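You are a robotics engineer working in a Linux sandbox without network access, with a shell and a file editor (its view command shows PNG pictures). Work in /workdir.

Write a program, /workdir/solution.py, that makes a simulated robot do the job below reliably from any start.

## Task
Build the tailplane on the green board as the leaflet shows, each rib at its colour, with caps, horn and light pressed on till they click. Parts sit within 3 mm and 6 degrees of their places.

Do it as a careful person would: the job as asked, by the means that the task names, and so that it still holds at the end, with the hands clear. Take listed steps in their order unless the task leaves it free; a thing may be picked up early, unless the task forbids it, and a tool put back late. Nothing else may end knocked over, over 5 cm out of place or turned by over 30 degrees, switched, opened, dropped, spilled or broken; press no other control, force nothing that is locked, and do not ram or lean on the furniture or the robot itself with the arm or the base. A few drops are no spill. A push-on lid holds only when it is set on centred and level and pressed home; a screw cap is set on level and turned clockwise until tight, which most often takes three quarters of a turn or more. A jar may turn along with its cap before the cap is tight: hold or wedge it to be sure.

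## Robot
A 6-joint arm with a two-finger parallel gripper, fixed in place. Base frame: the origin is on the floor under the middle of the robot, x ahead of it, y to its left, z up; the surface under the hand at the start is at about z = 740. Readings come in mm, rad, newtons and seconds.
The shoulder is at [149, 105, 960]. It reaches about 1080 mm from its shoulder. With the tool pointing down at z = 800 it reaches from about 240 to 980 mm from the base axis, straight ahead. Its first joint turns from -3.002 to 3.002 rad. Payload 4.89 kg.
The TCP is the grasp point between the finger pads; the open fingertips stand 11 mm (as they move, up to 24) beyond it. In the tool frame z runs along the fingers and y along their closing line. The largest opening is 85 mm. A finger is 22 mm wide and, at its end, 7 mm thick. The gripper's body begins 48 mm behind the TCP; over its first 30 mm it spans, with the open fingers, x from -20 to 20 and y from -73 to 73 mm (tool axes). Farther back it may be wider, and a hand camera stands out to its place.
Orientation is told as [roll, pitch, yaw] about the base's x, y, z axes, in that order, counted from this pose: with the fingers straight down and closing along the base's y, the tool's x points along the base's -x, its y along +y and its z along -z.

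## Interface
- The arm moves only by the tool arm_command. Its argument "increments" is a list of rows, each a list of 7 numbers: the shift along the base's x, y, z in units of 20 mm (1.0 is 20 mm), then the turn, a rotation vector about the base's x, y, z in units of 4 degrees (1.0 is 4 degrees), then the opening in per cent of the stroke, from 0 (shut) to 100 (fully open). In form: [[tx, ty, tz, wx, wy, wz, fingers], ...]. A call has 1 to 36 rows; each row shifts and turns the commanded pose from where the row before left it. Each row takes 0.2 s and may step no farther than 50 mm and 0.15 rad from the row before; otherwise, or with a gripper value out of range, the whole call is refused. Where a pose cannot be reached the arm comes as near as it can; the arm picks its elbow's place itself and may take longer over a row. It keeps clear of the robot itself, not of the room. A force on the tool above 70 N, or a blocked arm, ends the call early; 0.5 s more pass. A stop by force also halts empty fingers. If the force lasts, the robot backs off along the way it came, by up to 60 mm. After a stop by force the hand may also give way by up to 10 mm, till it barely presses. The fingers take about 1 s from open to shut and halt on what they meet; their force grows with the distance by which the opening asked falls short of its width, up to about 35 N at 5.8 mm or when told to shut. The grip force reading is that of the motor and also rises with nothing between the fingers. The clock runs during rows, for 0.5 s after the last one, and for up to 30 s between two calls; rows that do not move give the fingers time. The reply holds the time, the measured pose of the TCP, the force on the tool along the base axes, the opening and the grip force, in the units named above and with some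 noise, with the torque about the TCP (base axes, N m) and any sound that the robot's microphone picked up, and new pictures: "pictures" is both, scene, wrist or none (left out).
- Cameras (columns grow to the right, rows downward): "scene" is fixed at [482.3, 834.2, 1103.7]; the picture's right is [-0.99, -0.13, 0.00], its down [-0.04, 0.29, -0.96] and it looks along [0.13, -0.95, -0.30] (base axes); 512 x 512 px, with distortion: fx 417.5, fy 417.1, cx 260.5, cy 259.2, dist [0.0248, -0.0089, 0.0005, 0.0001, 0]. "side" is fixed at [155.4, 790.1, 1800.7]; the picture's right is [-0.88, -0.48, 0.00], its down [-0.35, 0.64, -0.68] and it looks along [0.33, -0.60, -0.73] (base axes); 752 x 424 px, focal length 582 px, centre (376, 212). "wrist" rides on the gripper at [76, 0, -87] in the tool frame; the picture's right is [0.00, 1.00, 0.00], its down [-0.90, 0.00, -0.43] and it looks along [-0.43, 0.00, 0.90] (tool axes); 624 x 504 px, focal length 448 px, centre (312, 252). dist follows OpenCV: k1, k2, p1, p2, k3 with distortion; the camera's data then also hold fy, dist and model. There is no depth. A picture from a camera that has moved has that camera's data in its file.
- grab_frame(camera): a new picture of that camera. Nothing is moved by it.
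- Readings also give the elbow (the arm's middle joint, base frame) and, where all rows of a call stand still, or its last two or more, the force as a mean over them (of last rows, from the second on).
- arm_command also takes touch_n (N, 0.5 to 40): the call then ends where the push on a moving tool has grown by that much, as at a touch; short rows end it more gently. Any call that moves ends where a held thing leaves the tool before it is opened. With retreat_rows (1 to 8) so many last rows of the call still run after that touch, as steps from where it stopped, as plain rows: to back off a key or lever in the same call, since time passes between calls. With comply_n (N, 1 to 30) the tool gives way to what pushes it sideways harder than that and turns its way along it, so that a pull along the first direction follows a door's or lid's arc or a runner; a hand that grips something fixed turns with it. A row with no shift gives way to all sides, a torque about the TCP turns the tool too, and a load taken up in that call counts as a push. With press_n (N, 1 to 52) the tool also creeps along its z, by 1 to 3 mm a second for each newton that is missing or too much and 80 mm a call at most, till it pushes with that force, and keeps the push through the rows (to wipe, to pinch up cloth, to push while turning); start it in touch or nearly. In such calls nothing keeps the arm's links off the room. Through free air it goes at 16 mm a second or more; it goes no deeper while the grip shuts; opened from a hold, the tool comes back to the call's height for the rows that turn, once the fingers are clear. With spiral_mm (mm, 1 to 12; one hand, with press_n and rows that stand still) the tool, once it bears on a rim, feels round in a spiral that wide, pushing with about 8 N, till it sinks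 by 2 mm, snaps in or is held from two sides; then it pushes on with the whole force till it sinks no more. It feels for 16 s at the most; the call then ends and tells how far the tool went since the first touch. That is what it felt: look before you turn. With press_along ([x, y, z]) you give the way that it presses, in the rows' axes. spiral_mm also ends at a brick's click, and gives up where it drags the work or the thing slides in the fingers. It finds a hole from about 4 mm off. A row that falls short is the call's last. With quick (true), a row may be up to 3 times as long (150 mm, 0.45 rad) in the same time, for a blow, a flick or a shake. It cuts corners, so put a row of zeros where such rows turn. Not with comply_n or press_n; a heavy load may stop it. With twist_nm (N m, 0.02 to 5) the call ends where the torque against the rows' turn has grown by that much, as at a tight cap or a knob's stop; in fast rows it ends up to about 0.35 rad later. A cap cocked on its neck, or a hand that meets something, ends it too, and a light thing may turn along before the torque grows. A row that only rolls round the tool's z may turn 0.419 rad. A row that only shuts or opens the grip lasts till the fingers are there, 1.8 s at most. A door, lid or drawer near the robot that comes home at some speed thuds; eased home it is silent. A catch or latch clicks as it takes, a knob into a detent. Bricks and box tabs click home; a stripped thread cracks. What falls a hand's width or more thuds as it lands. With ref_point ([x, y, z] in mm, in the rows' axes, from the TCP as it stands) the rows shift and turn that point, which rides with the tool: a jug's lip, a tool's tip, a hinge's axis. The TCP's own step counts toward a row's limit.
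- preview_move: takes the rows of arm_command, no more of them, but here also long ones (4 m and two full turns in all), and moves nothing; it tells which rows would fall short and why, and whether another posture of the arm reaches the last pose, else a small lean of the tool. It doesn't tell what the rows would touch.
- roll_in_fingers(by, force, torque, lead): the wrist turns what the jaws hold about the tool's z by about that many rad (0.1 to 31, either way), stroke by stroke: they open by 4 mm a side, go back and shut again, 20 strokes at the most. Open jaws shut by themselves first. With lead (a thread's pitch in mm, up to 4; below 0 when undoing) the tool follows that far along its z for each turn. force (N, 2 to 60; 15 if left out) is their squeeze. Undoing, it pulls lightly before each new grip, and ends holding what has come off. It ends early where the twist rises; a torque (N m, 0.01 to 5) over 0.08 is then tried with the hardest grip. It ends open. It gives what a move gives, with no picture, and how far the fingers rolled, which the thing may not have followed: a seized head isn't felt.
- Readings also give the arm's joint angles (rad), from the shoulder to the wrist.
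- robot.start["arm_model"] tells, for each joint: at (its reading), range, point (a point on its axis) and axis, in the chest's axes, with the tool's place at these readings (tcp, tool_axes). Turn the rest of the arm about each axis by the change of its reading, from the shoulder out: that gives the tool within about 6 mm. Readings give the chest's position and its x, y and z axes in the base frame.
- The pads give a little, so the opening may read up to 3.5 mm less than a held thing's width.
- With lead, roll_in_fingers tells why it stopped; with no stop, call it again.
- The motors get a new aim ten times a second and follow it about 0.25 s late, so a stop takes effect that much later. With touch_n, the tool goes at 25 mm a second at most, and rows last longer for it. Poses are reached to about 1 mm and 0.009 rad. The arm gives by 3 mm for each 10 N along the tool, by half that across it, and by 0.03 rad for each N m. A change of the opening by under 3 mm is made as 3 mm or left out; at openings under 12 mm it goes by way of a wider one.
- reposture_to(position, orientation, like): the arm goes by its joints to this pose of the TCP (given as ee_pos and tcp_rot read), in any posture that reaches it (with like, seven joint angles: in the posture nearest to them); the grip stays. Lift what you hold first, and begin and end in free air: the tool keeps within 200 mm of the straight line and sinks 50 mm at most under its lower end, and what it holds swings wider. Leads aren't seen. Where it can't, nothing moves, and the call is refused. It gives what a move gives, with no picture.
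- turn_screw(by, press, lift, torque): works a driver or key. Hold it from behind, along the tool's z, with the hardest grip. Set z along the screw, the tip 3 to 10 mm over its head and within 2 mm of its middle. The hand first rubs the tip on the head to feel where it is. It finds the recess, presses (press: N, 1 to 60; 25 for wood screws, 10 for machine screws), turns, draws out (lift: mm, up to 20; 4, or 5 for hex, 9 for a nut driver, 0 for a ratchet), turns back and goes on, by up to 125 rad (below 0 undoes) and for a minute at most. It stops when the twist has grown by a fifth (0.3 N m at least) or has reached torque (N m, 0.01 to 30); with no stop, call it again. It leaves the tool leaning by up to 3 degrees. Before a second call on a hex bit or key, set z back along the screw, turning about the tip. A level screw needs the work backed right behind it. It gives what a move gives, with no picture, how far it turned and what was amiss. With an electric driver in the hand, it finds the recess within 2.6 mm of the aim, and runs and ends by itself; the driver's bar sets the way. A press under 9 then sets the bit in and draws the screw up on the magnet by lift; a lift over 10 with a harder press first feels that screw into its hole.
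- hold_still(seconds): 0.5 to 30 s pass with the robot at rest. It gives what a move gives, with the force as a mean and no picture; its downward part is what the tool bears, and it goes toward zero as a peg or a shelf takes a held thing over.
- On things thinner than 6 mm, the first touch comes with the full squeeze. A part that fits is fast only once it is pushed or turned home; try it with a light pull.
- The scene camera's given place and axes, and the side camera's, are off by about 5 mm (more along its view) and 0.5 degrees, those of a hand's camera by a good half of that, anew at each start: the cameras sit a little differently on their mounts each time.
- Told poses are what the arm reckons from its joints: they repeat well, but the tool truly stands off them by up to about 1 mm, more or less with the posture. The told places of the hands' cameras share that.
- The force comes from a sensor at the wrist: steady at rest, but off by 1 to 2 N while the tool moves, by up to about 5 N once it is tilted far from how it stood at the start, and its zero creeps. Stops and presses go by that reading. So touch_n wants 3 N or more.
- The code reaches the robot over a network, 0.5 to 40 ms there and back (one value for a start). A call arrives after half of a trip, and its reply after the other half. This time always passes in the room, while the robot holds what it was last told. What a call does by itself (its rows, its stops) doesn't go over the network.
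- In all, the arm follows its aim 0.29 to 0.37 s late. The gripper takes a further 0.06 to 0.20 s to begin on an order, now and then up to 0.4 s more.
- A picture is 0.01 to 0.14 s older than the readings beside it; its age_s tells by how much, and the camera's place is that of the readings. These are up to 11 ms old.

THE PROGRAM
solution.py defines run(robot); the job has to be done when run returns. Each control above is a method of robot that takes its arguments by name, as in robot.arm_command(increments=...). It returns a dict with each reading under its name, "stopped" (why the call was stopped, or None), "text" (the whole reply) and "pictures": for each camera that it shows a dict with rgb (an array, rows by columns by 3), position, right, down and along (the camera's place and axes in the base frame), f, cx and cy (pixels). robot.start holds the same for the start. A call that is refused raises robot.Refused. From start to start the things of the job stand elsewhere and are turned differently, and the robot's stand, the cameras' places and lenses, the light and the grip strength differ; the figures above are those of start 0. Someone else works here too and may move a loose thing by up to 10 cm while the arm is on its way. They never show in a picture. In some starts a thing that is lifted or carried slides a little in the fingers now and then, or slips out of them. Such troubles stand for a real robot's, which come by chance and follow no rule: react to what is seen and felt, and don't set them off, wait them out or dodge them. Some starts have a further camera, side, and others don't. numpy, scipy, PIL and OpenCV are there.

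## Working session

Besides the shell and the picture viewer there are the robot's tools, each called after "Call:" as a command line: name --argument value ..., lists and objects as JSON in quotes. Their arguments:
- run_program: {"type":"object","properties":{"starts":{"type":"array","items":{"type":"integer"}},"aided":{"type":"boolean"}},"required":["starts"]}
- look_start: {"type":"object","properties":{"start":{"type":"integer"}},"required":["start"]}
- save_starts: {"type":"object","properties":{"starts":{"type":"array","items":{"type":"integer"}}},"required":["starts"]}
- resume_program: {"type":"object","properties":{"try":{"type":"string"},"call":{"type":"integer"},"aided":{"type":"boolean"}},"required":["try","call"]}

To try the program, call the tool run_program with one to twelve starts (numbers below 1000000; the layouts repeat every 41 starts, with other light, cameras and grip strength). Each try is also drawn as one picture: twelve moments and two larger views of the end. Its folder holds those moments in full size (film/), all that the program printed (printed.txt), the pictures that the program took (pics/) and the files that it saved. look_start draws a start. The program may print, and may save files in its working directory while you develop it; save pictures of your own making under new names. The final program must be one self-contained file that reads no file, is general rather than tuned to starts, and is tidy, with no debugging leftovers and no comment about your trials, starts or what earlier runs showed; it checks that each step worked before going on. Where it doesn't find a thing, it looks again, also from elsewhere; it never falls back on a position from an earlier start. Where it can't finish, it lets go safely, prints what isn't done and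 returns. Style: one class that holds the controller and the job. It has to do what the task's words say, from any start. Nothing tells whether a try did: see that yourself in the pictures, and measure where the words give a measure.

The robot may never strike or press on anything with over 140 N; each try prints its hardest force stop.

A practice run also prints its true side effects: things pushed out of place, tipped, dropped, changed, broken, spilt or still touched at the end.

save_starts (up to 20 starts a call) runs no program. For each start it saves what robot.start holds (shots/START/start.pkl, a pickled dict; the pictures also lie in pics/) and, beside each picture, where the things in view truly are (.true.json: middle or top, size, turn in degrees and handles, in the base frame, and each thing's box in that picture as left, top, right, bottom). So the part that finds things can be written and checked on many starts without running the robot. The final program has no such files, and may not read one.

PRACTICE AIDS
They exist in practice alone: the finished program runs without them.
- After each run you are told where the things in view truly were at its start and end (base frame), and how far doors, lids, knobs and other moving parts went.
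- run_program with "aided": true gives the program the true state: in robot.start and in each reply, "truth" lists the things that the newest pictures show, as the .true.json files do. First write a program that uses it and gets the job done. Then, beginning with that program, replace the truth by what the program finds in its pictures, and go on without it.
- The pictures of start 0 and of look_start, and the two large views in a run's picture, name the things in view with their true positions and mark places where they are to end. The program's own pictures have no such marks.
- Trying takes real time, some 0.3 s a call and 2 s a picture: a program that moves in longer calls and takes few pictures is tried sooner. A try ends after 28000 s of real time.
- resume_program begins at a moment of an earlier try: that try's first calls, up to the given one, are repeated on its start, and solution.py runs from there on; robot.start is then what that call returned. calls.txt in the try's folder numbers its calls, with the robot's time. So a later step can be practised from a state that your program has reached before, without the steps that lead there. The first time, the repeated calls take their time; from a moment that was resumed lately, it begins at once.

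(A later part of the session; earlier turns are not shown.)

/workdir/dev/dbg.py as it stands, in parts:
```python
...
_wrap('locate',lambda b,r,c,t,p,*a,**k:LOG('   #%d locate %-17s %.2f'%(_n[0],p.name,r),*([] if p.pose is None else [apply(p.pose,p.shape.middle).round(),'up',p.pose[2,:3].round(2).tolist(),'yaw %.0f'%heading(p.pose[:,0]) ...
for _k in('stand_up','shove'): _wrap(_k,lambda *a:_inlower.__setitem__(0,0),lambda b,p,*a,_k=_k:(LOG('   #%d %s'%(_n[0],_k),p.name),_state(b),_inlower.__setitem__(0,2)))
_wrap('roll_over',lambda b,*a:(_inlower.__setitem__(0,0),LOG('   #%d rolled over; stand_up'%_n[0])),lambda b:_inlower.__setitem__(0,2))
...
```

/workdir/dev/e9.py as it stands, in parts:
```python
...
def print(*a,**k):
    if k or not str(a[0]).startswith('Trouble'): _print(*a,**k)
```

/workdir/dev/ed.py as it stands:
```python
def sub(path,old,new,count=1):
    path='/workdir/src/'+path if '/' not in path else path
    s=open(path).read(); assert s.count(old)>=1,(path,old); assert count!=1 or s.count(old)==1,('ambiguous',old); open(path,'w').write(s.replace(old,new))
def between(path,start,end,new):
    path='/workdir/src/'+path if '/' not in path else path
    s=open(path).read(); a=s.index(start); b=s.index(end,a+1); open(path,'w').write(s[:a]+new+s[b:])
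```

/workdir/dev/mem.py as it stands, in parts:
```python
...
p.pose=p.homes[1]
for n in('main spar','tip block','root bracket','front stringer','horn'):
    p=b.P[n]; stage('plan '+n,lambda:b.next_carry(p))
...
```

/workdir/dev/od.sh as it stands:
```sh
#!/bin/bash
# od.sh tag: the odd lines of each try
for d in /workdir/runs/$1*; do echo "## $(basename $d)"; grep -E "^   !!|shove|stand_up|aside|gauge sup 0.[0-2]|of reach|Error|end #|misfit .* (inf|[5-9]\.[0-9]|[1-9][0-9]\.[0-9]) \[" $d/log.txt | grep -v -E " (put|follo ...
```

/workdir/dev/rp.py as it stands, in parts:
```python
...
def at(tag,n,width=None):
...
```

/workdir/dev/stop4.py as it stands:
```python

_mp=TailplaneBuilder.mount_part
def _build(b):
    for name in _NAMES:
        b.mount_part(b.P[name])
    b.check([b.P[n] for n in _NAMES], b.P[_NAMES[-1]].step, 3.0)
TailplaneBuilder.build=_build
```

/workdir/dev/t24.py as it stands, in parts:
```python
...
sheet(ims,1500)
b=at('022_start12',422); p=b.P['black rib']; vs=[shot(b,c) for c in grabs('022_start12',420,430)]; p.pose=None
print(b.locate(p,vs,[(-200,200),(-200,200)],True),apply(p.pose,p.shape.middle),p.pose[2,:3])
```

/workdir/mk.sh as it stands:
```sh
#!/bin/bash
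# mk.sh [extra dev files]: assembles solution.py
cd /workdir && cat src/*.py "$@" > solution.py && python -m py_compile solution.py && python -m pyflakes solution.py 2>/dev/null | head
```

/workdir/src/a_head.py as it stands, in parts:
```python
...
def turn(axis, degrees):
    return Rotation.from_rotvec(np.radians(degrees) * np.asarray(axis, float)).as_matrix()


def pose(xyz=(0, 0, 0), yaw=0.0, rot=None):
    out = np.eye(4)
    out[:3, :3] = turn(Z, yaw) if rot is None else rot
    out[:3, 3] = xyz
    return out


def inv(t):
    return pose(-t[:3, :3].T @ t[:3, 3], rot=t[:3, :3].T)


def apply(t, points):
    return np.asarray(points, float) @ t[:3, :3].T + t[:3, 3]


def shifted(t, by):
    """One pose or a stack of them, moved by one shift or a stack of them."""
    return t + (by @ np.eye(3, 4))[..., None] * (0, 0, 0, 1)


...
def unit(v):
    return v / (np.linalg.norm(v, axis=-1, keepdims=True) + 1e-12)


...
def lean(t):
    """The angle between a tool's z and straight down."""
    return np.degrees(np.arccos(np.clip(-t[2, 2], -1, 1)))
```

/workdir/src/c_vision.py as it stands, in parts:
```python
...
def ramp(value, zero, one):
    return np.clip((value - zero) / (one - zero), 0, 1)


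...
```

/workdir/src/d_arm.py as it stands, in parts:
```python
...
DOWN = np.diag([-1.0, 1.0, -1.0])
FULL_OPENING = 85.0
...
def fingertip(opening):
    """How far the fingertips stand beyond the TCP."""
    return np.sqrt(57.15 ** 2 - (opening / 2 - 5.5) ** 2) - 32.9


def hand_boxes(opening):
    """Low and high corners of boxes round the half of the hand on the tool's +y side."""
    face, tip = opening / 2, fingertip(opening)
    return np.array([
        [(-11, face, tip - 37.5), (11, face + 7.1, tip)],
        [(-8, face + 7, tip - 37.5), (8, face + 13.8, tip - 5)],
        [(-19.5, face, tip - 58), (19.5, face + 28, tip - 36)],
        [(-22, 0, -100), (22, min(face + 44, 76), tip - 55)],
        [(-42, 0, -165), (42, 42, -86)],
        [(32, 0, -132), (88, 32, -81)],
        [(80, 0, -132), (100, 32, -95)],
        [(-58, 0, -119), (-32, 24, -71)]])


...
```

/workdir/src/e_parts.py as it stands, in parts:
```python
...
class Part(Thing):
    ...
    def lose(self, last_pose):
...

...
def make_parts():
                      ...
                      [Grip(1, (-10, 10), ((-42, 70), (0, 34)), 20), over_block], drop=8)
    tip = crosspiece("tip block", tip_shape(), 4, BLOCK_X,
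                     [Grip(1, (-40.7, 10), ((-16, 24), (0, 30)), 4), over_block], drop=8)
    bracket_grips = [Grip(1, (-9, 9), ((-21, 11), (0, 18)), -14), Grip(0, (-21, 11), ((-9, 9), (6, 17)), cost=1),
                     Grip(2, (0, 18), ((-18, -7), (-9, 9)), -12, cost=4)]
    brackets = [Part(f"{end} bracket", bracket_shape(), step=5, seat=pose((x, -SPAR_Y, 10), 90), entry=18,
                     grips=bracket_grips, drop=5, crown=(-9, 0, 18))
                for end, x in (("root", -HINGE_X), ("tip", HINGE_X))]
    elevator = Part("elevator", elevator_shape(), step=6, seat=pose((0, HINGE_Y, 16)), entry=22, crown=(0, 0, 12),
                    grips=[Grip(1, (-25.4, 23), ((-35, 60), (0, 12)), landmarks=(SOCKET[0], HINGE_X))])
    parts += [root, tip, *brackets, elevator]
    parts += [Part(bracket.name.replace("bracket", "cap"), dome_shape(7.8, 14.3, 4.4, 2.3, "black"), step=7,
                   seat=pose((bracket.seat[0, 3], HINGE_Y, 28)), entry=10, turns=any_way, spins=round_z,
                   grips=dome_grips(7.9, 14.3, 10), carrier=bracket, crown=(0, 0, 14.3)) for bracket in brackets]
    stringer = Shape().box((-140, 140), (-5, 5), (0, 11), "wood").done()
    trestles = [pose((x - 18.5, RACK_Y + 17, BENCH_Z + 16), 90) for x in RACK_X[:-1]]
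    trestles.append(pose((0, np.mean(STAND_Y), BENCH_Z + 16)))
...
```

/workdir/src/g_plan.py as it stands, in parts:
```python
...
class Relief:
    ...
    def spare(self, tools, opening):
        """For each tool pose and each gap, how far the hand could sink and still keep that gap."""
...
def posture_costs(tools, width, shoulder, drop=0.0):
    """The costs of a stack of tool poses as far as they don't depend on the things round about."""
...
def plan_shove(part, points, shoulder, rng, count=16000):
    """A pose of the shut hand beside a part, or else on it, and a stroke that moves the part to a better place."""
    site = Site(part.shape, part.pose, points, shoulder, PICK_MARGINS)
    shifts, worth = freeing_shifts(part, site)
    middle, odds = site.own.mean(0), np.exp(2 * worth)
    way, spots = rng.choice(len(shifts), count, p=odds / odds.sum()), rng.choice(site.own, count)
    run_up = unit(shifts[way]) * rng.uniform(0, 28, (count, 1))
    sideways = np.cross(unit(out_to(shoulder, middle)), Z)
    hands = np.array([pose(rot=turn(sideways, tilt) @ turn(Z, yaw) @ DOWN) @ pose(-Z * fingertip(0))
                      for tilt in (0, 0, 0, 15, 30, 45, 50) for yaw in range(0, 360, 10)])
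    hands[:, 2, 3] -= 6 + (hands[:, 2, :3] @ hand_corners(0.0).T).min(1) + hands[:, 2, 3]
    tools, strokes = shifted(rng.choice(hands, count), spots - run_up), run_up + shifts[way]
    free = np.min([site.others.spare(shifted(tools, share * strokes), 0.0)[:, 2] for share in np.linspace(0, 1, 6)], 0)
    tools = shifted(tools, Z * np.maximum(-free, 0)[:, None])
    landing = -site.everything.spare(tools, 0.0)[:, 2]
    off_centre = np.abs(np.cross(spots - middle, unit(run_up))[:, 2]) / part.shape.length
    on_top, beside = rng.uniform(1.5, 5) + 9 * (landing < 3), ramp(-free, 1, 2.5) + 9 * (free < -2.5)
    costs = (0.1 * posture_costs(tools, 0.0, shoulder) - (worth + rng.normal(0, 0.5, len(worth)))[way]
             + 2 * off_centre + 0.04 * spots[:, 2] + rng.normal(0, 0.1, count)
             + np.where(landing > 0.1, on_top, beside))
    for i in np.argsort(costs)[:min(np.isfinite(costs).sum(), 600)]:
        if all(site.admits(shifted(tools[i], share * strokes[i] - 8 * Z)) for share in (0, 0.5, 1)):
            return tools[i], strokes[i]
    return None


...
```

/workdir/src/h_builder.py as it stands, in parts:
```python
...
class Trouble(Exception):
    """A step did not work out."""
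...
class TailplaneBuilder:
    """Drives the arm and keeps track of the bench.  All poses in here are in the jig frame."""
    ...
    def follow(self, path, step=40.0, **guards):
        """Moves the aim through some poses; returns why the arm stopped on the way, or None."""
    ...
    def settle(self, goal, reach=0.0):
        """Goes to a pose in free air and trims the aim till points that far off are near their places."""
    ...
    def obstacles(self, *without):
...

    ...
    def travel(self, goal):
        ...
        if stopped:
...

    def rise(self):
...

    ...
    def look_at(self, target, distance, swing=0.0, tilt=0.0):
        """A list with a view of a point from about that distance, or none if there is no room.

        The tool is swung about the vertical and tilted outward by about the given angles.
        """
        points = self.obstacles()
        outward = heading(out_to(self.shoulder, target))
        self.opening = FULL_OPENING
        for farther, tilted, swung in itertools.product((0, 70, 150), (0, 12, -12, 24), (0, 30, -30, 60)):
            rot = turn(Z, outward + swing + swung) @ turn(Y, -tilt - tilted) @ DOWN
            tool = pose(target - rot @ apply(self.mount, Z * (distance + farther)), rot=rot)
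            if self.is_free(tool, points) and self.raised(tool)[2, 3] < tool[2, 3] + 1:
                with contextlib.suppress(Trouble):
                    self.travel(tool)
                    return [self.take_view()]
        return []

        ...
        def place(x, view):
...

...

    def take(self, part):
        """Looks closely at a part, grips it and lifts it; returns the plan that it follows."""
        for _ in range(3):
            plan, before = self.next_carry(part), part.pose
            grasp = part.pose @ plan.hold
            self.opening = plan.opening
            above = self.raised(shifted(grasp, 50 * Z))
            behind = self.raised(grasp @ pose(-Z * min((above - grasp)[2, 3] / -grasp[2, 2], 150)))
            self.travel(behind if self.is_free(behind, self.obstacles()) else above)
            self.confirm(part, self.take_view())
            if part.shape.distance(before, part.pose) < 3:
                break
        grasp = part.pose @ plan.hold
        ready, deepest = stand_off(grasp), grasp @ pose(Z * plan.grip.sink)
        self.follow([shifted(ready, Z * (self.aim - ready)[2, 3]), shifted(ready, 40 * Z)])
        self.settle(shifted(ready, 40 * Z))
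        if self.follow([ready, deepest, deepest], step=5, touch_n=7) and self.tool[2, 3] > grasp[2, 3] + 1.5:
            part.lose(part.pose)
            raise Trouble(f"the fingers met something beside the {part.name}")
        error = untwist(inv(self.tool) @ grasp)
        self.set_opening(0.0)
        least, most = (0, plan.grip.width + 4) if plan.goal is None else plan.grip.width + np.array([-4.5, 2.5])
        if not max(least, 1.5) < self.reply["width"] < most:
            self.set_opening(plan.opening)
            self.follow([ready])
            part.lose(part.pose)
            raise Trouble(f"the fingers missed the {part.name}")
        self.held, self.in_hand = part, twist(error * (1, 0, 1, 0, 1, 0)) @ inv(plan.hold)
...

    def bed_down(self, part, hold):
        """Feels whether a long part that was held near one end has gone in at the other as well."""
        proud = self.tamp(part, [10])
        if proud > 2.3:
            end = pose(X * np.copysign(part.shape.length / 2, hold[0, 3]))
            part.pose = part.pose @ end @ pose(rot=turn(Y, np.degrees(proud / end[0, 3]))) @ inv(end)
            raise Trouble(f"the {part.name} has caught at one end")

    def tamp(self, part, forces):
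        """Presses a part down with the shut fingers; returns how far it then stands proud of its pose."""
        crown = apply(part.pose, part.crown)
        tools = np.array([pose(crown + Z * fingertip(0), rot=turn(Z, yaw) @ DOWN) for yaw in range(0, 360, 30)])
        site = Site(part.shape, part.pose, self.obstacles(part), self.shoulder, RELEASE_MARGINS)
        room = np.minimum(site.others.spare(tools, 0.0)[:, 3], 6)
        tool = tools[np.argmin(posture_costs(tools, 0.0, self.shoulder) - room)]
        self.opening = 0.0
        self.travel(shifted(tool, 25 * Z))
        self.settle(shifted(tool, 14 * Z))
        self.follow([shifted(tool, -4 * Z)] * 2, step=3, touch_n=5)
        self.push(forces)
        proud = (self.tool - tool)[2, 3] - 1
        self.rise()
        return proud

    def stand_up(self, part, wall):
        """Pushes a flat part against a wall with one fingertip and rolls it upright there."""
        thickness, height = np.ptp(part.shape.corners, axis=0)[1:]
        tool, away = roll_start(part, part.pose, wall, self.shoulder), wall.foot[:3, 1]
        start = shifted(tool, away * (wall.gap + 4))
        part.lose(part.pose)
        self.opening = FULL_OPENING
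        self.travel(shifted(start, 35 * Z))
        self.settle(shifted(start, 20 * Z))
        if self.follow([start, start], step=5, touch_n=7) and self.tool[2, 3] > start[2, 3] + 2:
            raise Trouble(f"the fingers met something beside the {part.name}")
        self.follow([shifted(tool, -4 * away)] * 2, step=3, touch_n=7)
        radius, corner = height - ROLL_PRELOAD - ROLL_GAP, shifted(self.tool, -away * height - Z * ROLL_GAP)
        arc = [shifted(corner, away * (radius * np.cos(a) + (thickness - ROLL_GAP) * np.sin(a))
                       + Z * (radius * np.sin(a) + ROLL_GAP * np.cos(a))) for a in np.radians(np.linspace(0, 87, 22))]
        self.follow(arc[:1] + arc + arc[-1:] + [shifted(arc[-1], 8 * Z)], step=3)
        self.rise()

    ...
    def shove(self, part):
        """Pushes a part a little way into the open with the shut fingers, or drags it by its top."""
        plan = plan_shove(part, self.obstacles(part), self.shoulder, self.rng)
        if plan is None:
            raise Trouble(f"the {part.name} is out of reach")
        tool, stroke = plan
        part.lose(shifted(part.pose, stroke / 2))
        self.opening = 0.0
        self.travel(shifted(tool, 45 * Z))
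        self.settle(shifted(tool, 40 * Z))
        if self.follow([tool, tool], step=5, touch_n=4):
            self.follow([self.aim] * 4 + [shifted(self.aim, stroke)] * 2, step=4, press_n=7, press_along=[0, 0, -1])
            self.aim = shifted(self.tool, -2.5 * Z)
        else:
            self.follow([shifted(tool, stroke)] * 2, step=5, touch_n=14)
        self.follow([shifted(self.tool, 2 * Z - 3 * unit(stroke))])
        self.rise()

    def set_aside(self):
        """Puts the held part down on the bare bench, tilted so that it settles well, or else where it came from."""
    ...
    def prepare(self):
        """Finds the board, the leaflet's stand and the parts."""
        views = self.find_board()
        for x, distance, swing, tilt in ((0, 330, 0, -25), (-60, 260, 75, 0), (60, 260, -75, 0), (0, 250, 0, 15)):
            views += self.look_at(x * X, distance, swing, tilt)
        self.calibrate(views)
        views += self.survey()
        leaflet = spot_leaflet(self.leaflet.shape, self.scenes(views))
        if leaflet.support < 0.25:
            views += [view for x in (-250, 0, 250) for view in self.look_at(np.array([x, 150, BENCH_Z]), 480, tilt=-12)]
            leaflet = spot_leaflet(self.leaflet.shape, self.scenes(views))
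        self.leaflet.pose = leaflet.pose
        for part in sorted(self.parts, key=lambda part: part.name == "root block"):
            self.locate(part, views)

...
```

```bash
cd /workdir/dev; cat > /tmp/e.py <<'E'
from ed import *
sub('h_builder.py','''        """Pushes a part a little way into the open with the shut fingers, or drags it by its top."""''','''        """Pushes a part a little way into the open with the shut fingers."""''')
sub('h_builder.py','''        if self.follow([tool, tool], step=5, touch_n=4):
            self.follow([self.aim] * 4 + [shifted(self.aim, stroke)] * 2, step=4, press_n=7, press_along=[0, 0, -1])
            self.aim = shifted(self.tool, -2.5 * Z)
        else:
            self.follow([shifted(tool, stroke)] * 2, step=5, touch_n=14)
''','''        self.descend([tool, tool], tool[2, 3] + 2, part)
        self.follow([shifted(tool, stroke)] * 2, step=5, touch_n=14)
''')
sub('h_builder.py','''        if self.follow([start, start], step=5, touch_n=7) and self.tool[2, 3] > start[2, 3] + 2:
            raise Trouble(f"the fingers met something beside the {part.name}")
''','''        self.descend([start, start], start[2, 3] + 2, part)
''')
sub('h_builder.py','''        if self.follow([ready, deepest, deepest], step=5, touch_n=7) and self.tool[2, 3] > grasp[2, 3] + 1.5:
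            part.lose(part.pose)
            raise Trouble(f"the fingers met something beside the {part.name}")
''','''        self.descend([ready, deepest, deepest], grasp[2, 3] + 1.5, part)
''')
sub('h_builder.py','''    def take(self, part):
''','''    def descend(self, path, height, part):
        """Feels down beside a part, and gives the part up for lost if the hand is stopped above a height."""
        if self.follow(path, step=5, touch_n=7) and self.tool[2, 3] > height:
            part.lose(part.pose)
            raise Trouble(f"the fingers met something beside the {part.name}")

    def take(self, part):
''')
sub('g_plan.py','''"""A pose of the shut hand beside a part, or else on it, and a stroke that moves the part to a better place."""''','''"""A pose of the shut hand beside a part, and a stroke that moves the part to a better place."""''')
sub('g_plan.py','''    landing = -site.everything.spare(tools, 0.0)[:, 2]
''','''    beside = (site.everything.spare(tools, 0.0)[:, 2] > -0.1) & (free > -2.5)
''')
sub('g_plan.py','''    on_top, beside = rng.uniform(1.5, 5) + 9 * (landing < 3), ramp(-free, 1, 2.5) + 9 * (free < -2.5)
''','')
sub('g_plan.py','''             + np.where(landing > 0.1, on_top, beside))''','''             + np.where(beside, ramp(-free, 1, 2.5), np.inf))''')
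E
PYTHONPATH=.:$PYTHONPATH python /tmp/e.py; grep -n "def lose" -A8 ../src/e_parts.py; sed -n '/^def plan_shove/,/return None/p' ../src/g_plan.py
```

```text
116:    def lose(self, last_pose):
117-        self.pose, self.placed, self.last_at = None, False, apply(last_pose, self.shape.middle)
118-
119-    def righted(self, place):
120-        """Of the poses that look just like one, that with z highest and y most level."""
121-        alike = place @ pose(self.shape.middle) @ [pose(rot=r) for r in self.spins] @ pose(-self.shape.middle)
122-        return alike[np.argmax(np.round(alike[:, 2, 2] - np.abs(alike[:, 2, 1]), 2))]
123-
124-    def nearest_rest(self, place):
def plan_shove(part, points, shoulder, rng, count=16000):
    """A pose of the shut hand beside a part, and a stroke that moves the part to a better place."""
    site = Site(part.shape, part.pose, points, shoulder, PICK_MARGINS)
    shifts, worth = freeing_shifts(part, site)
    middle, odds = site.own.mean(0), np.exp(2 * worth)
    way, spots = rng.choice(len(shifts), count, p=odds / odds.sum()), rng.choice(site.own, count)
    run_up = unit(shifts[way]) * rng.uniform(0, 28, (count, 1))
    sideways = np.cross(unit(out_to(shoulder, middle)), Z)
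    hands = np.array([pose(rot=turn(sideways, tilt) @ turn(Z, yaw) @ DOWN) @ pose(-Z * fingertip(0))
                      for tilt in (0, 0, 0, 15, 30, 45, 50) for yaw in range(0, 360, 10)])
    hands[:, 2, 3] -= 6 + (hands[:, 2, :3] @ hand_corners(0.0).T).min(1) + hands[:, 2, 3]
    tools, strokes = shifted(rng.choice(hands, count), spots - run_up), run_up + shifts[way]
    free = np.min([site.others.spare(shifted(tools, share * strokes), 0.0)[:, 2] for share in np.linspace(0, 1, 6)], 0)
    tools = shifted(tools, Z * np.maximum(-free, 0)[:, None])
    beside = (site.everything.spare(tools, 0.0)[:, 2] > -0.1) & (free > -2.5)
    off_centre = np.abs(np.cross(spots - middle, unit(run_up))[:, 2]) / part.shape.length
    costs = (0.1 * posture_costs(tools, 0.0, shoulder) - (worth + rng.normal(0, 0.5, len(worth)))[way]
             + 2 * off_centre + 0.04 * spots[:, 2] + rng.normal(0, 0.1, count)
             + np.where(beside, ramp(-free, 1, 2.5), np.inf))
    for i in np.argsort(costs)[:min(np.isfinite(costs).sum(), 600)]:
        if all(site.admits(shifted(tools[i], share * strokes[i] - 8 * Z)) for share in (0, 0.5, 1)):
            return tools[i], strokes[i]
    return None
```

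```bash
cd /workdir/dev; cat > /tmp/e.py <<'E'
from ed import *
sub('h_builder.py','''        part.lose(part.pose)
        self.opening = FULL_OPENING
        self.travel(shifted(start, 35 * Z))''','''        self.opening = FULL_OPENING
        self.travel(shifted(start, 35 * Z))''')
sub('h_builder.py','''        self.descend([start, start], start[2, 3] + 2, part)
''','''        self.descend([start, start], start[2, 3] + 2, part)
        part.lose(part.pose)
''')
sub('h_builder.py','''        part.lose(shifted(part.pose, stroke / 2))
''','')
sub('h_builder.py','''        self.descend([tool, tool], tool[2, 3] + 2, part)
''','''        self.descend([tool, tool], tool[2, 3] + 2, part)
        part.lose(shifted(part.pose, stroke / 2))
''')
E
PYTHONPATH=.:$PYTHONPATH python /tmp/e.py; sed -n '/def stand_up/,/def set_aside/p' ../src/h_builder.py | grep -v '^$' | tail -20
cat > /tmp/t.py <<'E'
from rp import *
for tag,n,name in (('035_start49',270,'root block'),('029_start8',162,'root block'),('029_start17',257,'elevator'),('026_start10',289,'root bracket'),('022_start11',347,'black rib')):
    try:
        b=at(tag,n); p=b.P[name]; t=time.time()
        r=plan_shove(p,b.obstacles(p),b.shoulder,b.rng)
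        print(tag,name,None if r is None else (r[0][:3,3].round(),round(lean(r[0])),r[1].round()),'%.0fs'%(time.time()-t))
    except Exception as e: print(tag,repr(e))
E
PYTHONPATH=.:$PYTHONPATH python /tmp/t.py; grep -n "== front stringer" ../runs/035_start45/log.txt; grep -n "== horn" ../runs/035_start46/log.txt
```

```text
                self.settle(shifted(tool, 12 * Z))
                self.follow([tool, tool], step=4, touch_n=4)
                self.let_go(opening, place)
                return part.lose(place)
        raise Trouble(f"there is no room to roll the {part.name} over")
    def shove(self, part):
        """Pushes a part a little way into the open with the shut fingers."""
        plan = plan_shove(part, self.obstacles(part), self.shoulder, self.rng)
        if plan is None:
            raise Trouble(f"the {part.name} is out of reach")
        tool, stroke = plan
        self.opening = 0.0
        self.travel(shifted(tool, 45 * Z))
        self.settle(shifted(tool, 40 * Z))
        self.descend([tool, tool], tool[2, 3] + 2, part)
        part.lose(shifted(part.pose, stroke / 2))
        self.follow([shifted(tool, stroke)] * 2, step=5, touch_n=14)
        self.follow([shifted(self.tool, 2 * Z - 3 * unit(stroke))])
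        self.rise()
    def set_aside(self):
035_start49 root block None 8s
029_start8 root block (array([-433.,  171.,   21.]), 30, array([  78., -100.,    0.])) 8s
029_start17 elevator (array([403.,  34.,  20.]), 45, array([  70., -109.,    0.])) 9s
026_start10 root bracket (array([-263.,  230.,   29.]), 30, array([  46., -123.,    0.])) 8s
022_start11 black rib (array([-298.,  -18.,   21.]), 0, array([ 67., -54.,   0.])) 5s
180:== front stringer (after #339, t=662)
223:== horn (after #379, t=785)
```

```bash
cd /workdir; sed -n 180,200p runs/035_start45/log.txt | cut -c1-200; cat > /tmp/n.py <<'E'
_NAMES=['front stringer','rear stringer']
_lo=TailplaneBuilder.lower; _cnt=[0]
def _lower(b,goal,drop):
    _cnt[0]+=1
    return _lo(b,shifted(goal,X*2.0) if _cnt[0]==1 else goal,drop)
TailplaneBuilder.lower=_lower
E
cd dev; python res.py 035_start45 339; cd ..; ./mk.sh dev/dbg.py dev/st.py dev/stop4.py /tmp/n.py
```

```text
== front stringer (after #339, t=662)
   plan cost 11.1 w 10 open 15 tip [100.    0.    3.5] lean 10 10  goal [  0.  35.  30.   0.   0. 180.] 0.6s
   #341 confirm sup 0.51 col 1.00 [ 1.6 -0.   0.  -0.   0.   0. ]
   #346 took w 9.9
   #348 gauge sup 0.56 col 1.00 [ 0.8  0.1  0.1 -0.   0.   0.1] +- [0.3 0.1 0.5 0.5 0.3 0.3] w 9.9 0.2s
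   offset board sup 0.80 col 1.00 [ 0.6  0.6  0.1  0.  -0.  -0.1]
      #353 {'touch_n': 9} tcp [-94.   35.6  59.2] F [ 0.2 -1.2  7.3] T [ -8. -18.   0.] w 9.9  
   lower drop 0 short 1.2 off [ 0.8 -0.4  1.8  0.1 -0.3 -0.3]
== rear stringer (after #355, t=694)
   plan cost 5.2 w 10 open 24 tip [-95.    0.    3.5] lean 0 0  goal [  0. -35.  30.   0.   0.   0.] 0.3s
   #357 confirm sup 0.50 col 1.00 [ 1.6 -0.1  0.   0.   0.   0. ]
   #362 took w 9.9
   #364 gauge sup 0.57 col 1.00 [ 0.1 -0.1 -0.   0.   0.  -0.1] +- [0.2 0.1 0.5 0.5 0.3 0.1] w 9.9 0.2s
   offset board sup 0.83 col 1.00 [0.  0.2 0.  0.  0.  0. ]
      #367 {'touch_n': 9} tcp [-94.6 -35.   58.5] F [-0.2 -1.   4.7] T [-3.  6.  2.] w 9.9  
   lower drop 0 short 0.5 off [-0.2 -0.8  0.6 -0.2 -0.1 -0.2]
   #375 misfit hinge spar       1.6 [-0.1 -0.3  0.3  0.2 -0.1 -0.4] 3 
   #375 misfit tip bracket      3.1 [ 0.2 -0.2  0.   0.   0.2 -0.1] 3 !!
   #375 misfit elevator         1.7 [ 0.2  0.1  1.2  0.3 -0.2  0.1] 3 
   #375 misfit front stringer   10.4 [ 0.3  1.2  5.   5.6 -2.2  0. ] 3 !!
   #383 misfit front stringer   2.1 [ 0.1 -0.9  0.2 -0.  -0.1 -0.5] 4 
/workdir/runs/035_start45/state339.pkl
```

Call:
resume_program --try "035_start45" --call 339

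```text
start 45: the program ran to its end; ended at 879 s after 127 calls; force stops 0; side effects: none; picture: runs/038_start45/film.png
truly, at the start (base frame, mm): main spar middle [595.0, -150.0, 758.0], turned -90.0 degrees; hinge spar middle [639.0, -150.0, 758.0], turned -90.0 degrees; red rib middle [676.0, 204.0, 761.0], turned -90.0 degrees; yellow rib middle [674.0, 93.0, 761.0], turned -90.0 degrees; green rib middle [671.0, 278.0, 761.0], turned -90.0 degrees; blue rib middle [669.0, 167.0, 761.0], turned -90.0 degrees; black rib middle [666.0, 241.0, 761.0], turned -90.0 degrees; white rib middle [664.0, 130.0, 761.0], turned -90.0 degrees; root block middle [884.0, 169.0, 757.0], turned -89.0 degrees; tip block middle [848.0, 245.0, 760.0], turned -83.0 degrees; hinge bracket middle [900.0, 106.0, 754.0], turned -41.0 degrees; hinge bracket middle [943.0, -2.0, 754.0], turned -6.0 degrees; elevator middle [728.0, -563.0, 746.0], turned -2.0 degrees; stringer middle [797.0, -373.0, 745.0], turned -4.0 degrees; stringer middle [836.0, -431.0, 745.0], turned 8.0 degrees; leading edge rod middle [790.0, -481.0, 750.0], turned 0.0 degrees
truly, at the end (base frame, mm): main spar middle [840.0, -150.0, 766.0], turned -90.0 degrees; hinge spar middle [770.0, -150.0, 766.0], turned -90.0 degrees; red rib middle [832.0, -23.0, 775.0], turned -90.0 degrees; yellow rib middle [830.0, -74.0, 775.0], turned -90.0 degrees; green rib middle [827.0, -125.0, 775.0], turned -90.0 degrees; blue rib middle [825.0, -176.0, 775.0], turned -90.0 degrees; black rib middle [822.0, -227.0, 775.0], turned -90.0 degrees; white rib middle [819.0, -278.0, 775.0], turned -90.0 degrees; root block middle [833.0, 1.0, 775.0], turned -90.0 degrees; tip block middle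 [818.0, -317.0, 778.0], turned -90.0 degrees; hinge bracket middle [743.0, -48.0, 776.0], turned -90.0 degrees; hinge bracket middle [743.0, -253.0, 776.0], turned -89.0 degrees; elevator middle [717.0, -150.0, 774.0], turned -90.0 degrees; stringer middle [841.0, -151.0, 787.0], turned 90.0 degrees; stringer middle [771.0, -151.0, 787.0], turned -90.0 degrees; leading edge rod middle [790.0, -481.0, 750.0], turned 0.0 degrees
Trouble: the front stringer has caught at one end.
Trouble: the front stringer has caught at one end.
Trouble: the front stringer has caught at one end.
Not in place: leading edge rod, light, horn.
```

```bash
cd /workdir; cut -c1-190 runs/038_start45/log.txt
```

```text
== front stringer (after #340, t=662)
   plan cost 11.1 w 10 open 15 tip [100.    0.    3.5] lean 10 10  goal [  0.  35.  30.   0.   0. 180.] 0.7s
   #342 confirm sup 0.54 col 1.00 [ 1.5 -0.   0.  -0.   0.   0. ]
   #347 took w 9.9
   #349 gauge sup 0.81 col 1.00 [ 1.1 -0.1  0.   0.  -0.8 -0.1] +- [0.5 0.1 1.5 0.7 1.3 0.3] w 9.9 0.2s
   offset board sup 0.83 col 1.00 [0.5 0.4 0.  0.  0.  0. ]
      #352 {'touch_n': 9} tcp [-92.   35.7  58.9] F [-0.5 -0.8  8.4] T [ -9. -13.   1.] w 9.9  
      #353 {} tcp [-91.9  36.   58.8] F [-0.6 -2.  11.8] T [-7. -7. -1.] w 9.9  
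      #354 {} tcp [-91.9  35.8  58.7] F [-1.   0.5 15.1] T [-5. -1.  0.] w 9.9  
   lower drop 0 short 1.7 off [ 0.5  0.1  2.1  0.4 -0.2 -0.2]
      #359 {'touch_n': 5} tcp [-0.  35.2 69.6] F [0.3 0.1 1.5] T [-1.  5.  3.] w 0.0 stopped in row 6: touch 
      #360 {'press_n': 10} tcp [-0.1 35.6 69.2] F [-0.8 -1.4 10.2] T [-5.  0.  4.] w 0.0  
   #361 push [10] clicked False None
   #362 tamp [10] clicked False 3.5
   !! #362 put: the front stringer has caught at one end 
== front stringer (after #363, t=704)
   plan cost 4.7 w 10 open 24 tip [95. -0.  2.] lean 1 0  goal [   0.   35.   30.   -0.   -0. -180.] 0.3s
   #365 confirm sup 0.70 col 1.00 [ 2.6  0.7  0.  -0.  -0.   0. ]
   #371 took w 9.9
   #373 gauge sup 0.50 col 1.00 [ 3.3 -0.2  1.8 -0.  -1.9  0.2] +- [0.7 0.1 2.  1.  2.5 0.2] w 9.9 0.3s
   offset board sup 0.79 col 0.80 [0.2 0.4 0.2 0.  0.  0. ]
      #376 {'touch_n': 9} tcp [-90.   35.7  57.3] F [-0.4 -0.4  3.7] T [ -1. -27.   1.] w 9.9  
   lower drop 0 short -0.5 off [ 1.   0.1  0.5  0.1 -0.7 -0. ]
      #383 {'touch_n': 5} tcp [ 0.3 36.1 69.7] F [ 0.8 -0.   1. ] T [1. 9. 3.] w 0.0 stopped in row 6: touch 
      #384 {'press_n': 10} tcp [ 0.3 35.9 69.4] F [-1.3 -0.3 10. ] T [4. 7. 3.] w 0.0  
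   #385 push [10] clicked False None
   #386 tamp [10] clicked False 3.7
   !! #386 put: the front stringer has caught at one end 
== front stringer (after #387, t=739)
   plan cost 4.7 w 10 open 24 tip [95. -0.  2.] lean 2 0  goal [   0.   35.   30.   -0.   -0. -180.] 0.3s
   #389 confirm sup 0.58 col 1.00 [ 2.7  0.6  0.  -0.  -0.   0.1]
   #394 took w 9.9
   #396 gauge sup 0.52 col 1.00 [-0.5 -0.  -0.1  0.   0.  -0. ] +- [0.2 0.1 0.5 0.5 0.3 0.2] w 9.9 0.2s
   offset board sup 0.81 col 0.79 [ 0.1  0.3  0.2  0.   0.  -0. ]
      #399 {'touch_n': 9} tcp [-95.4  35.6  57.6] F [ 0.6 -0.5  4.7] T [ -5. -17.   4.] w 9.9  
   lower drop 0 short 0.5 off [ 0.   0.3  1.5 -0.  -0.6  0.1]
      #404 {'touch_n': 5} tcp [-0.4 35.  69.7] F [0.8 0.2 1.6] T [-1. 10.  4.] w 0.0 stopped in row 6: touch 
      #405 {'press_n': 10} tcp [-0.5 35.4 69.4] F [-0.  -1.8 10.5] T [-1.  7.  3.] w 0.0  
   #406 push [10] clicked False None
   #407 tamp [10] clicked False 3.7
   !! #407 put: the front stringer has caught at one end 
== front stringer (after #408, t=772)
   plan cost 4.7 w 10 open 24 tip [95. -0.  2.] lean 2 0  goal [   0.   35.   30.   -0.   -0. -180.] 0.3s
   #410 confirm sup 0.56 col 1.00 [ 2.1  0.8  0.  -0.  -0.   0.2]
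   #415 took w 9.9
   #417 gauge sup 0.53 col 1.00 [-1.  -0.2 -1.5 -0.1  0.9  0. ] +- [0.9 0.1 1.9 0.9 2.3 0.2] w 9.9 0.2s
   offset board sup 0.79 col 0.65 [-0.   0.2  0.2  0.   0.  -0. ]
      #420 {'touch_n': 9} tcp [-96.6  35.7  56.9] F [ 0.4 -0.8  6.8] T [-11.  26.  -3.] w 9.9  
      #421 {} tcp [-96.5  35.9  56.6] F [ 0.8 -2.1 10.3] T [-9. 32. -3.] w 9.9  
      #422 {} tcp [-96.5  35.7  56.1] F [ 0.6 -2.7 12.3] T [-12.  31.  -4.] w 9.9  
   lower drop 0 short 0.8 off [-0.2  0.3 -0.1  0.3  0.5 -0.1]
      #427 {'touch_n': 5} tcp [ 0.2 34.9 64.8] F [ 0.2 -0.1  1.2] T [2. 2. 2.] w 0.0 stopped in row 8: touch 
      #428 {'press_n': 10} tcp [ 0.2 35.1 64.7] F [-0.8 -2.2  9.9] T [-7.  2.  0.] w 0.0  
   #429 push [10] clicked False None
   #430 tamp [10] clicked False -1.2
== rear stringer (after #430, t=807)
   plan cost 5.2 w 10 open 24 tip [-95.    0.    3.5] lean 0 0  goal [  0. -35.  30.   0.   0.   0.] 0.3s
   #432 confirm sup 0.50 col 1.00 [ 1.5 -0.1 -0.   0.   0.  -0. ]
   #437 took w 9.9
   #439 gauge sup 0.58 col 1.00 [ 0.2  0.1 -0.   0.  -0.  -0.1] +- [0.2 0.1 0.5 0.5 0.3 0.1] w 9.9 0.2s
   offset board sup 0.81 col 0.91 [ 0.   0.5  0.   0.  -0.   0.1]
      #442 {'touch_n': 9} tcp [-94.4 -33.8  58.4] F [ 0.3 -1.5  5.6] T [-3. 14. -3.] w 9.9  
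   lower drop 0 short 0.5 off [ 0.3  1.   0.6 -0.  -0.1  0.1]
      #447 {'touch_n': 5} tcp [ -0.4 -35.3  64.6] F [ 0.6 -0.1  0.9] T [-1.  6.  3.] w 0.0 stopped in row 8: touch 
      #448 {'press_n': 10} tcp [ -0.4 -35.3  64.5] F [-0.  -2.   9.2] T [-5. 10.  4.] w 0.0  
   #449 push [10] clicked False None
   #450 tamp [10] clicked False -1.4
   #456 misfit front stringer   0.9 [0. 0. 0. 0. 0. 0.] 3 
   #456 misfit rear stringer    3.5 [2.  0.4 1.  1.2 0.7 0.3] 3 !!
   #464 misfit rear stringer    0.9 [0. 0. 0. 0. 0. 0.] 4 
   check 2s
end #466 cpu 9
```

```bash
cd /workdir; cat src/b_shapes.py | sed -n '/^def rib_shape/,$p' | head -190; sed -n '/^def make_parts/,$p' src/e_parts.py
```

```text
def rib_shape(nose, colour):
    colour = colour.replace("black", "ink")
    top = [(-56, 28)] + notch(-SPAR_Y, 10.8, 34, 24) + notch(SPAR_Y, 10.8, 34, 24)
    top += [(nose + dx, z) for dx, z in ((-9, 24), (-6.5, 20), (-6.5, 8), (6.5, 8), (6.5, 14),
                                         (8.5, 17), (11.5, 17), (11.5, 6), (5.5, 0))]
    shape = Shape().prism(UNDERSIDE + top[::-1], 1, -3, 3, "wood")
    shape.mark(oblong((-11, 11), (-3, 3)), 2, 34, 1, colour)
    for side in (-1, 1):
        shape.mark(oblong((-11, 11), (6, 34)), 1, 3 * side, side, colour)
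    return shape.done()


def block_shape(nose):
    top = [(nose - 6, 0), (nose, 8), (nose, 17), (nose - 9, 26), (50, 34), (-42, 34), (-56, 28)]
    return Shape().prism(UNDERSIDE + top, 1, -10, 10, "wood")


def tip_shape():
    fairing = [(-56, -21), (-50, -30), (-32, -38), (-8, -41), (22, -40), (52, -35), (68, -28),
               (75.5, -21)]
    shape = block_shape(80.6).prism(fairing, 2, 0, 30, "red")
    shape.box((-54.5, 65.5), (-21, -10), (24, 30), "red")
    return shape.lathe([(3.5, 30), (3.5, 38), (2.2, 40)], "steel", LAMP_PIN).done()


def bracket_shape():
    outline = [(-65, 0)] + notch(0, 9.8, 0, 8)
    outline += [(11, 0), (11, 18), (-18, 18), (-21, 15), (-21, 6), (-65, 6)]
    shape = Shape().prism(outline, 1, -9, 9, "white")
    return shape.lathe([(3.5, 6), (3.5, 25), (2, 28)], "white", (HINGE_Y + SPAR_Y, 0)).done()


def elevator_shape():
    outline = [(-150, 23), (150, 23), (150, 8.5), (147, -5.5), (135, -16.5), (110, -22), (-150, -30)]
    shape = Shape().prism(outline, 2, 0, 12, "yellow")
    holes = [circle((s * HINGE_X, 0), 4.3) for s in (-1, 1)]
    holes.append(np.array(oblong((-5.4, 5.4), (-7.9, 7.9))) + SOCKET)
    for hole in holes:
        shape.mark(hole, 2, 12, 1, "hole").mark(hole, 2, 0, -1, "hole")
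    return shape.done()


def dome_shape(radius, height, crown, flat, material):
    """A hollow cylinder whose upper end is rounded over a height of crown, to a top of radius flat."""
    arc = np.radians([0, 22, 45, 67, 90])
    profile = [(radius, 0)] + [(flat + (radius - flat) * np.cos(a), height - crown + crown * np.sin(a)) for a in arc]
    return Shape(1.5).lathe(profile, material).mark(circle((0, 0), 3.8), 2, 0, -1, "hole").done()


def horn_shape():
    shape = Shape(1.5).box((-7.3, 7.3), (-4.8, 4.8), (-9.4, 0), "red")
    shape.box((-11.9, 11.9), (-8.8, 8.8), (0, 3.7), "red")
    return shape.prism([(-11.3, 3.7), (11.3, 3.7), (5, 30.5), (-5, 30.5)], 1, -3, 3, "red").done()


def board_shape():
    shape = Shape().box((-205, 205), (-115, 119), (BENCH_Z, 0), "wood")
    shape.mark(oblong((-205, 205), (-115, 119)), 2, 0, 1, "board")
    for x, colour in zip(RIB_X, RIB_COLOURS):
        shape.mark(circle((x, 0), 7.4), 2, 0.05, 1, colour)
    for sx in (-1, 1):
        shape.box((sx * HINGE_X - 15, sx * HINGE_X + 15), (-102, -66), (0, 10), "wood")
        for y in (-SPAR_Y, SPAR_Y):
            stop = [(sx * x, z) for x, z in ((170.4, 0), (182, 0), (182, 6), (172.4, 6), (170.4, 3))]
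            shape.prism(stop, 1, y - 12, y + 12, "wood")
            for sy in (-1, 1):
                cleat = [(y + sy * d, z) for d, z in ((4.9, 0), (12, 0), (12, 14), (6.9, 14), (4.9, 11))]
                shape.prism(cleat, 0, sx * 51 - 11, sx * 51 + 11, "wood")
    return shape.done()


RACK_X, RACK_Y, RACK_Z = [-243.0 - 37 * i for i in range(6)], -155.0, BENCH_Z + 4
STAND_Y = (-210.0, -166.0)
CRADLE = (331.0, -15.0)
HOLDER = (352.0, -210.0, 3.0)


def holders_shape():
    """The rib rack, the spar stands, the rod's cradles and the horn's holder."""
    shape = Shape()

    def comb(ends, slots, width, height):
        cuts = [p for centre in sorted(slots) for p in notch(centre, width, height, 4)]
        outline = [(ends[0], 0), (ends[0], height)] + cuts + [(ends[1], height), (ends[1], 0)]
        return np.array(outline) + (0, BENCH_Z)

    for y in (-19, 19, 53):
        shape.prism(comb((-444, -227), RACK_X, 7, 16), 1, RACK_Y + y - 5, RACK_Y + y + 5, "wood")
    for x in (-90, 90):
        shape.prism(comb((-226, -150), STAND_Y, 10, 16), 0, x - 10, x + 10, "wood")
    for y in (-91, 91):
        shape.prism(comb((CRADLE[0] - 13, CRADLE[0] + 13), CRADLE[:1], 13, 10), 1,
                    CRADLE[1] + y - 8, CRADLE[1] + y + 8, "wood")
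    x, y, z = HOLDER
    shape.box((x - 22, x + 22), (y - 15, y + 15), (BENCH_Z, z), "wood")
    return shape.mark(oblong((x - 5.7, x + 5.7), (y - 8.2, y + 8.2)), 2, z, 1, "hole").done()


def leaflet_shape():
    """A card that leans back on a folded foot; the origin is the middle of its lower edge."""
    shape = Shape(6).prism([(0, 0), (137, 263), (138, 262.5), (1, 0)], 0, -210, 210, "white")
    return shape.prism([(20, 0), (110, 190), (190, 0)], 0, -80, 80, "white").done()


def room_shape():
    """Room to keep out of: the tool chest and what stands on the next bench."""
    shape = Shape(12).box((510, 950), (-1000, -355), (0, 228), "red")
    shape.box((570, 950), (-1000, -540), (228, 300), "red")
    shape.box((-552, -502), (-215, -15), (BENCH_Z, 60), "wood")
    shape.box((-538, -516), (-105, -30), (60, 165), "wood")
    shape.box((-548, -502), (70, 130), (BENCH_Z, 105), "white")
    shape.box((-545, -507), (8, 48), (BENCH_Z, 45), "red")
    shape.box((-800, -570), (-230, 80), (BENCH_Z, 50), "wood")
    return shape.prism([(195, BENCH_Z), (335, 260), (400, BENCH_Z)], 0, -900, -485, "white").done()


def make_parts():
    """The parts in the order of the leaflet's steps."""
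    both_ways, any_way = (0, 180), tuple(range(0, 360, 30))
    stands = [pose((0, y, RACK_Z)) for y in STAND_Y]
    rack = [pose((x, RACK_Y, RACK_Z), 90) for x in RACK_X]
    round_z = [turn(Z, angle) for angle in range(0, 360, 5)]
    spar_grips = [Grip(1, (-4.5, 4.5), ((-80, 80), (0, 28))),
                  Grip(2, (0, 28), ((-70, 70), (-4.5, 4.5)), cost=4, sink=4)]
    spar_grips += [Grip(2, (0, 28), ((x - 12, x + 12), (-4.5, 4.5)), x, cost=14, sink=4) for x in (-126, 126)]
    parts = [Part(name, spar_shape(material, side < 0), step=2, seat=pose((0, side * SPAR_Y, 0)), entry=14,
                  homes=stands, grips=spar_grips, turns=both_ways, crown=(0, 0, 28),
                  walls=[Wall(pose((0, side * (SPAR_Y - 12), 0), 90 + 90 * side), 3)])
             for name, material, side in (("main spar", "wood", 1), ("hinge spar", "brown", -1))]

    def crosspiece(name, shape, step, x, grips, **more):
        return Part(name, shape, step=step, seat=pose((x, 0, 6), 90), entry=22, grips=grips,
                    crown=(0, 0, 34), **more)

    rib_grips = [Grip(1, (-3, 3), ((-28, 28), (0, 34)), 8), Grip(2, (0, 34), ((-27, 27), (-3, 3)), 8, cost=4, sink=5)]
    stand_sides = [Wall(pose((side * 80, -203, BENCH_Z), side * 90), 22) for side in (-1, 1)]
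    over_block = Grip(2, (0, 34), ((-27, 27), (-10, 10)), 16, cost=4)
    parts += [crosspiece(f"{colour} rib", rib_shape(nose, colour), 3, x, rib_grips, homes=rack, walls=stand_sides)
              for x, nose, colour in zip(RIB_X, RIB_NOSE, RIB_COLOURS)]
    root = crosspiece("root block", block_shape(111).done(), 4, -BLOCK_X,
                      [Grip(1, (-10, 10), ((-42, 70), (0, 34)), 20), over_block], drop=8)
    tip = crosspiece("tip block", tip_shape(), 4, BLOCK_X,
                     [Grip(1, (-40.7, 10), ((-16, 24), (0, 30)), 4), over_block], drop=8)
    bracket_grips = [Grip(1, (-9, 9), ((-21, 11), (0, 18)), -14), Grip(0, (-21, 11), ((-9, 9), (6, 17)), cost=1),
                     Grip(2, (0, 18), ((-18, -7), (-9, 9)), -12, cost=4)]
    brackets = [Part(f"{end} bracket", bracket_shape(), step=5, seat=pose((x, -SPAR_Y, 10), 90), entry=18,
                     grips=bracket_grips, drop=5, crown=(-9, 0, 18))
                for end, x in (("root", -HINGE_X), ("tip", HINGE_X))]
    elevator = Part("elevator", elevator_shape(), step=6, seat=pose((0, HINGE_Y, 16)), entry=22, crown=(0, 0, 12),
                    grips=[Grip(1, (-25.4, 23), ((-35, 60), (0, 12)), landmarks=(SOCKET[0], HINGE_X))])
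    parts += [root, tip, *brackets, elevator]
    parts += [Part(bracket.name.replace("bracket", "cap"), dome_shape(7.8, 14.3, 4.4, 2.3, "black"), step=7,
                   seat=pose((bracket.seat[0, 3], HINGE_Y, 28)), entry=10, turns=any_way, spins=round_z,
                   grips=dome_grips(7.9, 14.3, 10), carrier=bracket, crown=(0, 0, 14.3)) for bracket in brackets]
    stringer = Shape().box((-140, 140), (-5, 5), (0, 11), "wood").done()
    trestles = [pose((x - 18.5, RACK_Y + 17, BENCH_Z + 16), 90) for x in RACK_X[:-1]]
    trestles.append(pose((0, np.mean(STAND_Y), BENCH_Z + 16)))
    parts += [Part(f"{side} stringer", stringer, step=8, seat=pose((0, y, 30)), entry=10, turns=both_ways,
                   spins=[turn(X, angle) for angle in range(0, 360, 90)], trestles=trestles,
                   grips=[Grip(1, (-5, 5), ((-120, 120), (0, 11)), landmarks=(-140, 140))], crown=(0, 0, 11))
              for side, y in (("front", SPAR_Y), ("rear", -SPAR_Y))]
    rod = Shape().lathe([(6, -139), (6, 139)], "orange", (0, 6), axis=0).done()
    slope = heading((RIB_X[-1] - RIB_X[0], RIB_NOSE[-1] - RIB_NOSE[0]))
    parts.append(Part("leading edge rod", rod, step=9, seat=pose((0, np.mean(RIB_NOSE), 14), slope), entry=16,
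                      turns=both_ways, homes=[pose((*CRADLE, RACK_Z), 90)], crown=(0, 0, 12),
                      spins=[turn(X, angle) for angle in range(0, 360, 5)],
                      grips=[Grip(1, (-6, 6), ((-120, 120), (3, 9)), landmarks=(-139, 139))]))
    parts.append(Part("light", dome_shape(8.8, 19, 6, 0.9, "green"), step=10, seat=tip.seat @ pose((*LAMP_PIN, 30)),
                      entry=10, catch=4.5, turns=any_way, spins=round_z, grips=dome_grips(8.8, 19, 13.5),
                      carrier=tip, crown=(0, 0, 19)))
    horn_grips = [Grip(1, (-3, 3), ((-8, 8), (4, 30))),
                  Grip(0, (-11.9, 11.9), ((-8.8, 8.8), (0, 3.7)), cost=3),
                  Grip(0, (-7.3, 7.3), ((-4.8, 4.8), (-9.4, 0)), cost=4),
                  Grip(0, (-6.8, 6.8), ((-3, 3), (20, 25)), cost=9)]
    parts.append(Part("horn", horn_shape(), step=10, seat=elevator.seat @ pose((*SOCKET, 12), 90), entry=9.5,
                      turns=both_ways, homes=[pose(HOLDER, 90)], carrier=elevator, crown=(0, 0, 30.5),
                      grips=horn_grips, drop=5))
    return parts
```

```bash
cd /workdir/dev; cat > /tmp/e.py <<'E'
from ed import *
between('h_builder.py','    def bed_down(self','    def tamp(self','''    def bed_down(self, part, hold):
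        """Feels whether a long part that was held near one end has gone in at the other, and nudges that if not."""
        near = pose(X * np.copysign(part.shape.length / 2, hold[0, 3]))
        for nudged in (False, True):
            proud = self.tamp(part, [10])
            if proud < 2.3:
                return
            tilted = part.pose @ near @ pose(rot=turn(Y, np.degrees(proud / near[0, 3]))) @ inv(near)
            if not nudged:
                inward = unit(part.pose[:3, :3] @ near[:3, 3])
                tools = fingers_on(apply(tilted @ inv(near), part.shape.middle) - 21 * inward, (0, 180))
                self.nudge(part, tools[posture_costs(tools, 0.0, self.shoulder).argmin()], 11 * inward)
        part.pose = tilted
        raise Trouble(f"the {part.name} has caught at one end")

''')
sub('h_builder.py','''        crown = apply(part.pose, part.crown)
        tools = np.array([pose(crown + Z * fingertip(0), rot=turn(Z, yaw) @ DOWN) for yaw in range(0, 360, 30)])
''','''        tools = fingers_on(apply(part.pose, part.crown), range(0, 360, 30))
''')
sub('h_builder.py','proud = (self.tool - tool)[2, 3] - 1','proud = (self.tool - tool)[2, 3]')
between('h_builder.py','    def shove(self','    def set_aside(self','''    def nudge(self, part, tool, stroke):
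        """Brings the shut fingers down beside a part and pushes it along."""
        self.opening = 0.0
        self.travel(shifted(tool, 45 * Z))
        self.settle(shifted(tool, 40 * Z))
        self.descend([tool, tool], tool[2, 3] + 2, part)
        self.follow([shifted(tool, stroke)] * 2, step=min(5, np.linalg.norm(stroke) / 8), touch_n=14)
        self.follow([shifted(self.tool, 2 * Z - 3 * unit(stroke))])
        self.rise()

    def shove(self, part):
        """Pushes a part a little way into the open."""
        plan = plan_shove(part, self.obstacles(part), self.shoulder, self.rng)
        if plan is None:
            raise Trouble(f"the {part.name} is out of reach")
        tool, stroke = plan
        self.nudge(part, tool, stroke)
        part.lose(shifted(part.pose, stroke / 2))

''')
sub('d_arm.py','''def hand_boxes(opening):''','''def fingers_on(spot, yaws):
    """Upright tool poses with the shut fingertips on a spot."""
    return np.array([pose(spot + Z * fingertip(0), rot=turn(Z, yaw) @ DOWN) for yaw in yaws])


def hand_boxes(opening):''')
E
PYTHONPATH=.:$PYTHONPATH python /tmp/e.py; grep -n "self.length" ../src/b_shapes.py; sed -i "s/for _k in('stand_up','shove'):/for _k in('stand_up','shove','nudge'):/" dbg.py; sed -i 's/|shove|/|shove|nudge|/' od.sh
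cat > /tmp/n.py <<'E'
_NAMES=['front stringer','rear stringer']
_lo=TailplaneBuilder.lower; _cnt=set()
def _lower(b,goal,drop):
    first=b.held.name not in _cnt; _cnt.add(b.held.name)
    return _lo(b,shifted(goal,X*(2.0 if 'front' in b.held.name else 4.0)) if first else goal,drop)
TailplaneBuilder.lower=_lower
E
cd ..; ./mk.sh dev/dbg.py dev/st.py dev/stop4.py /tmp/n.py
```

```text
74:        self.lengths, self.sharp = rows[:, 12], rows[:, 13] > 0
79:        self.middle, self.length = (self.low + self.high) / 2, np.linalg.norm(self.high - self.low)
```

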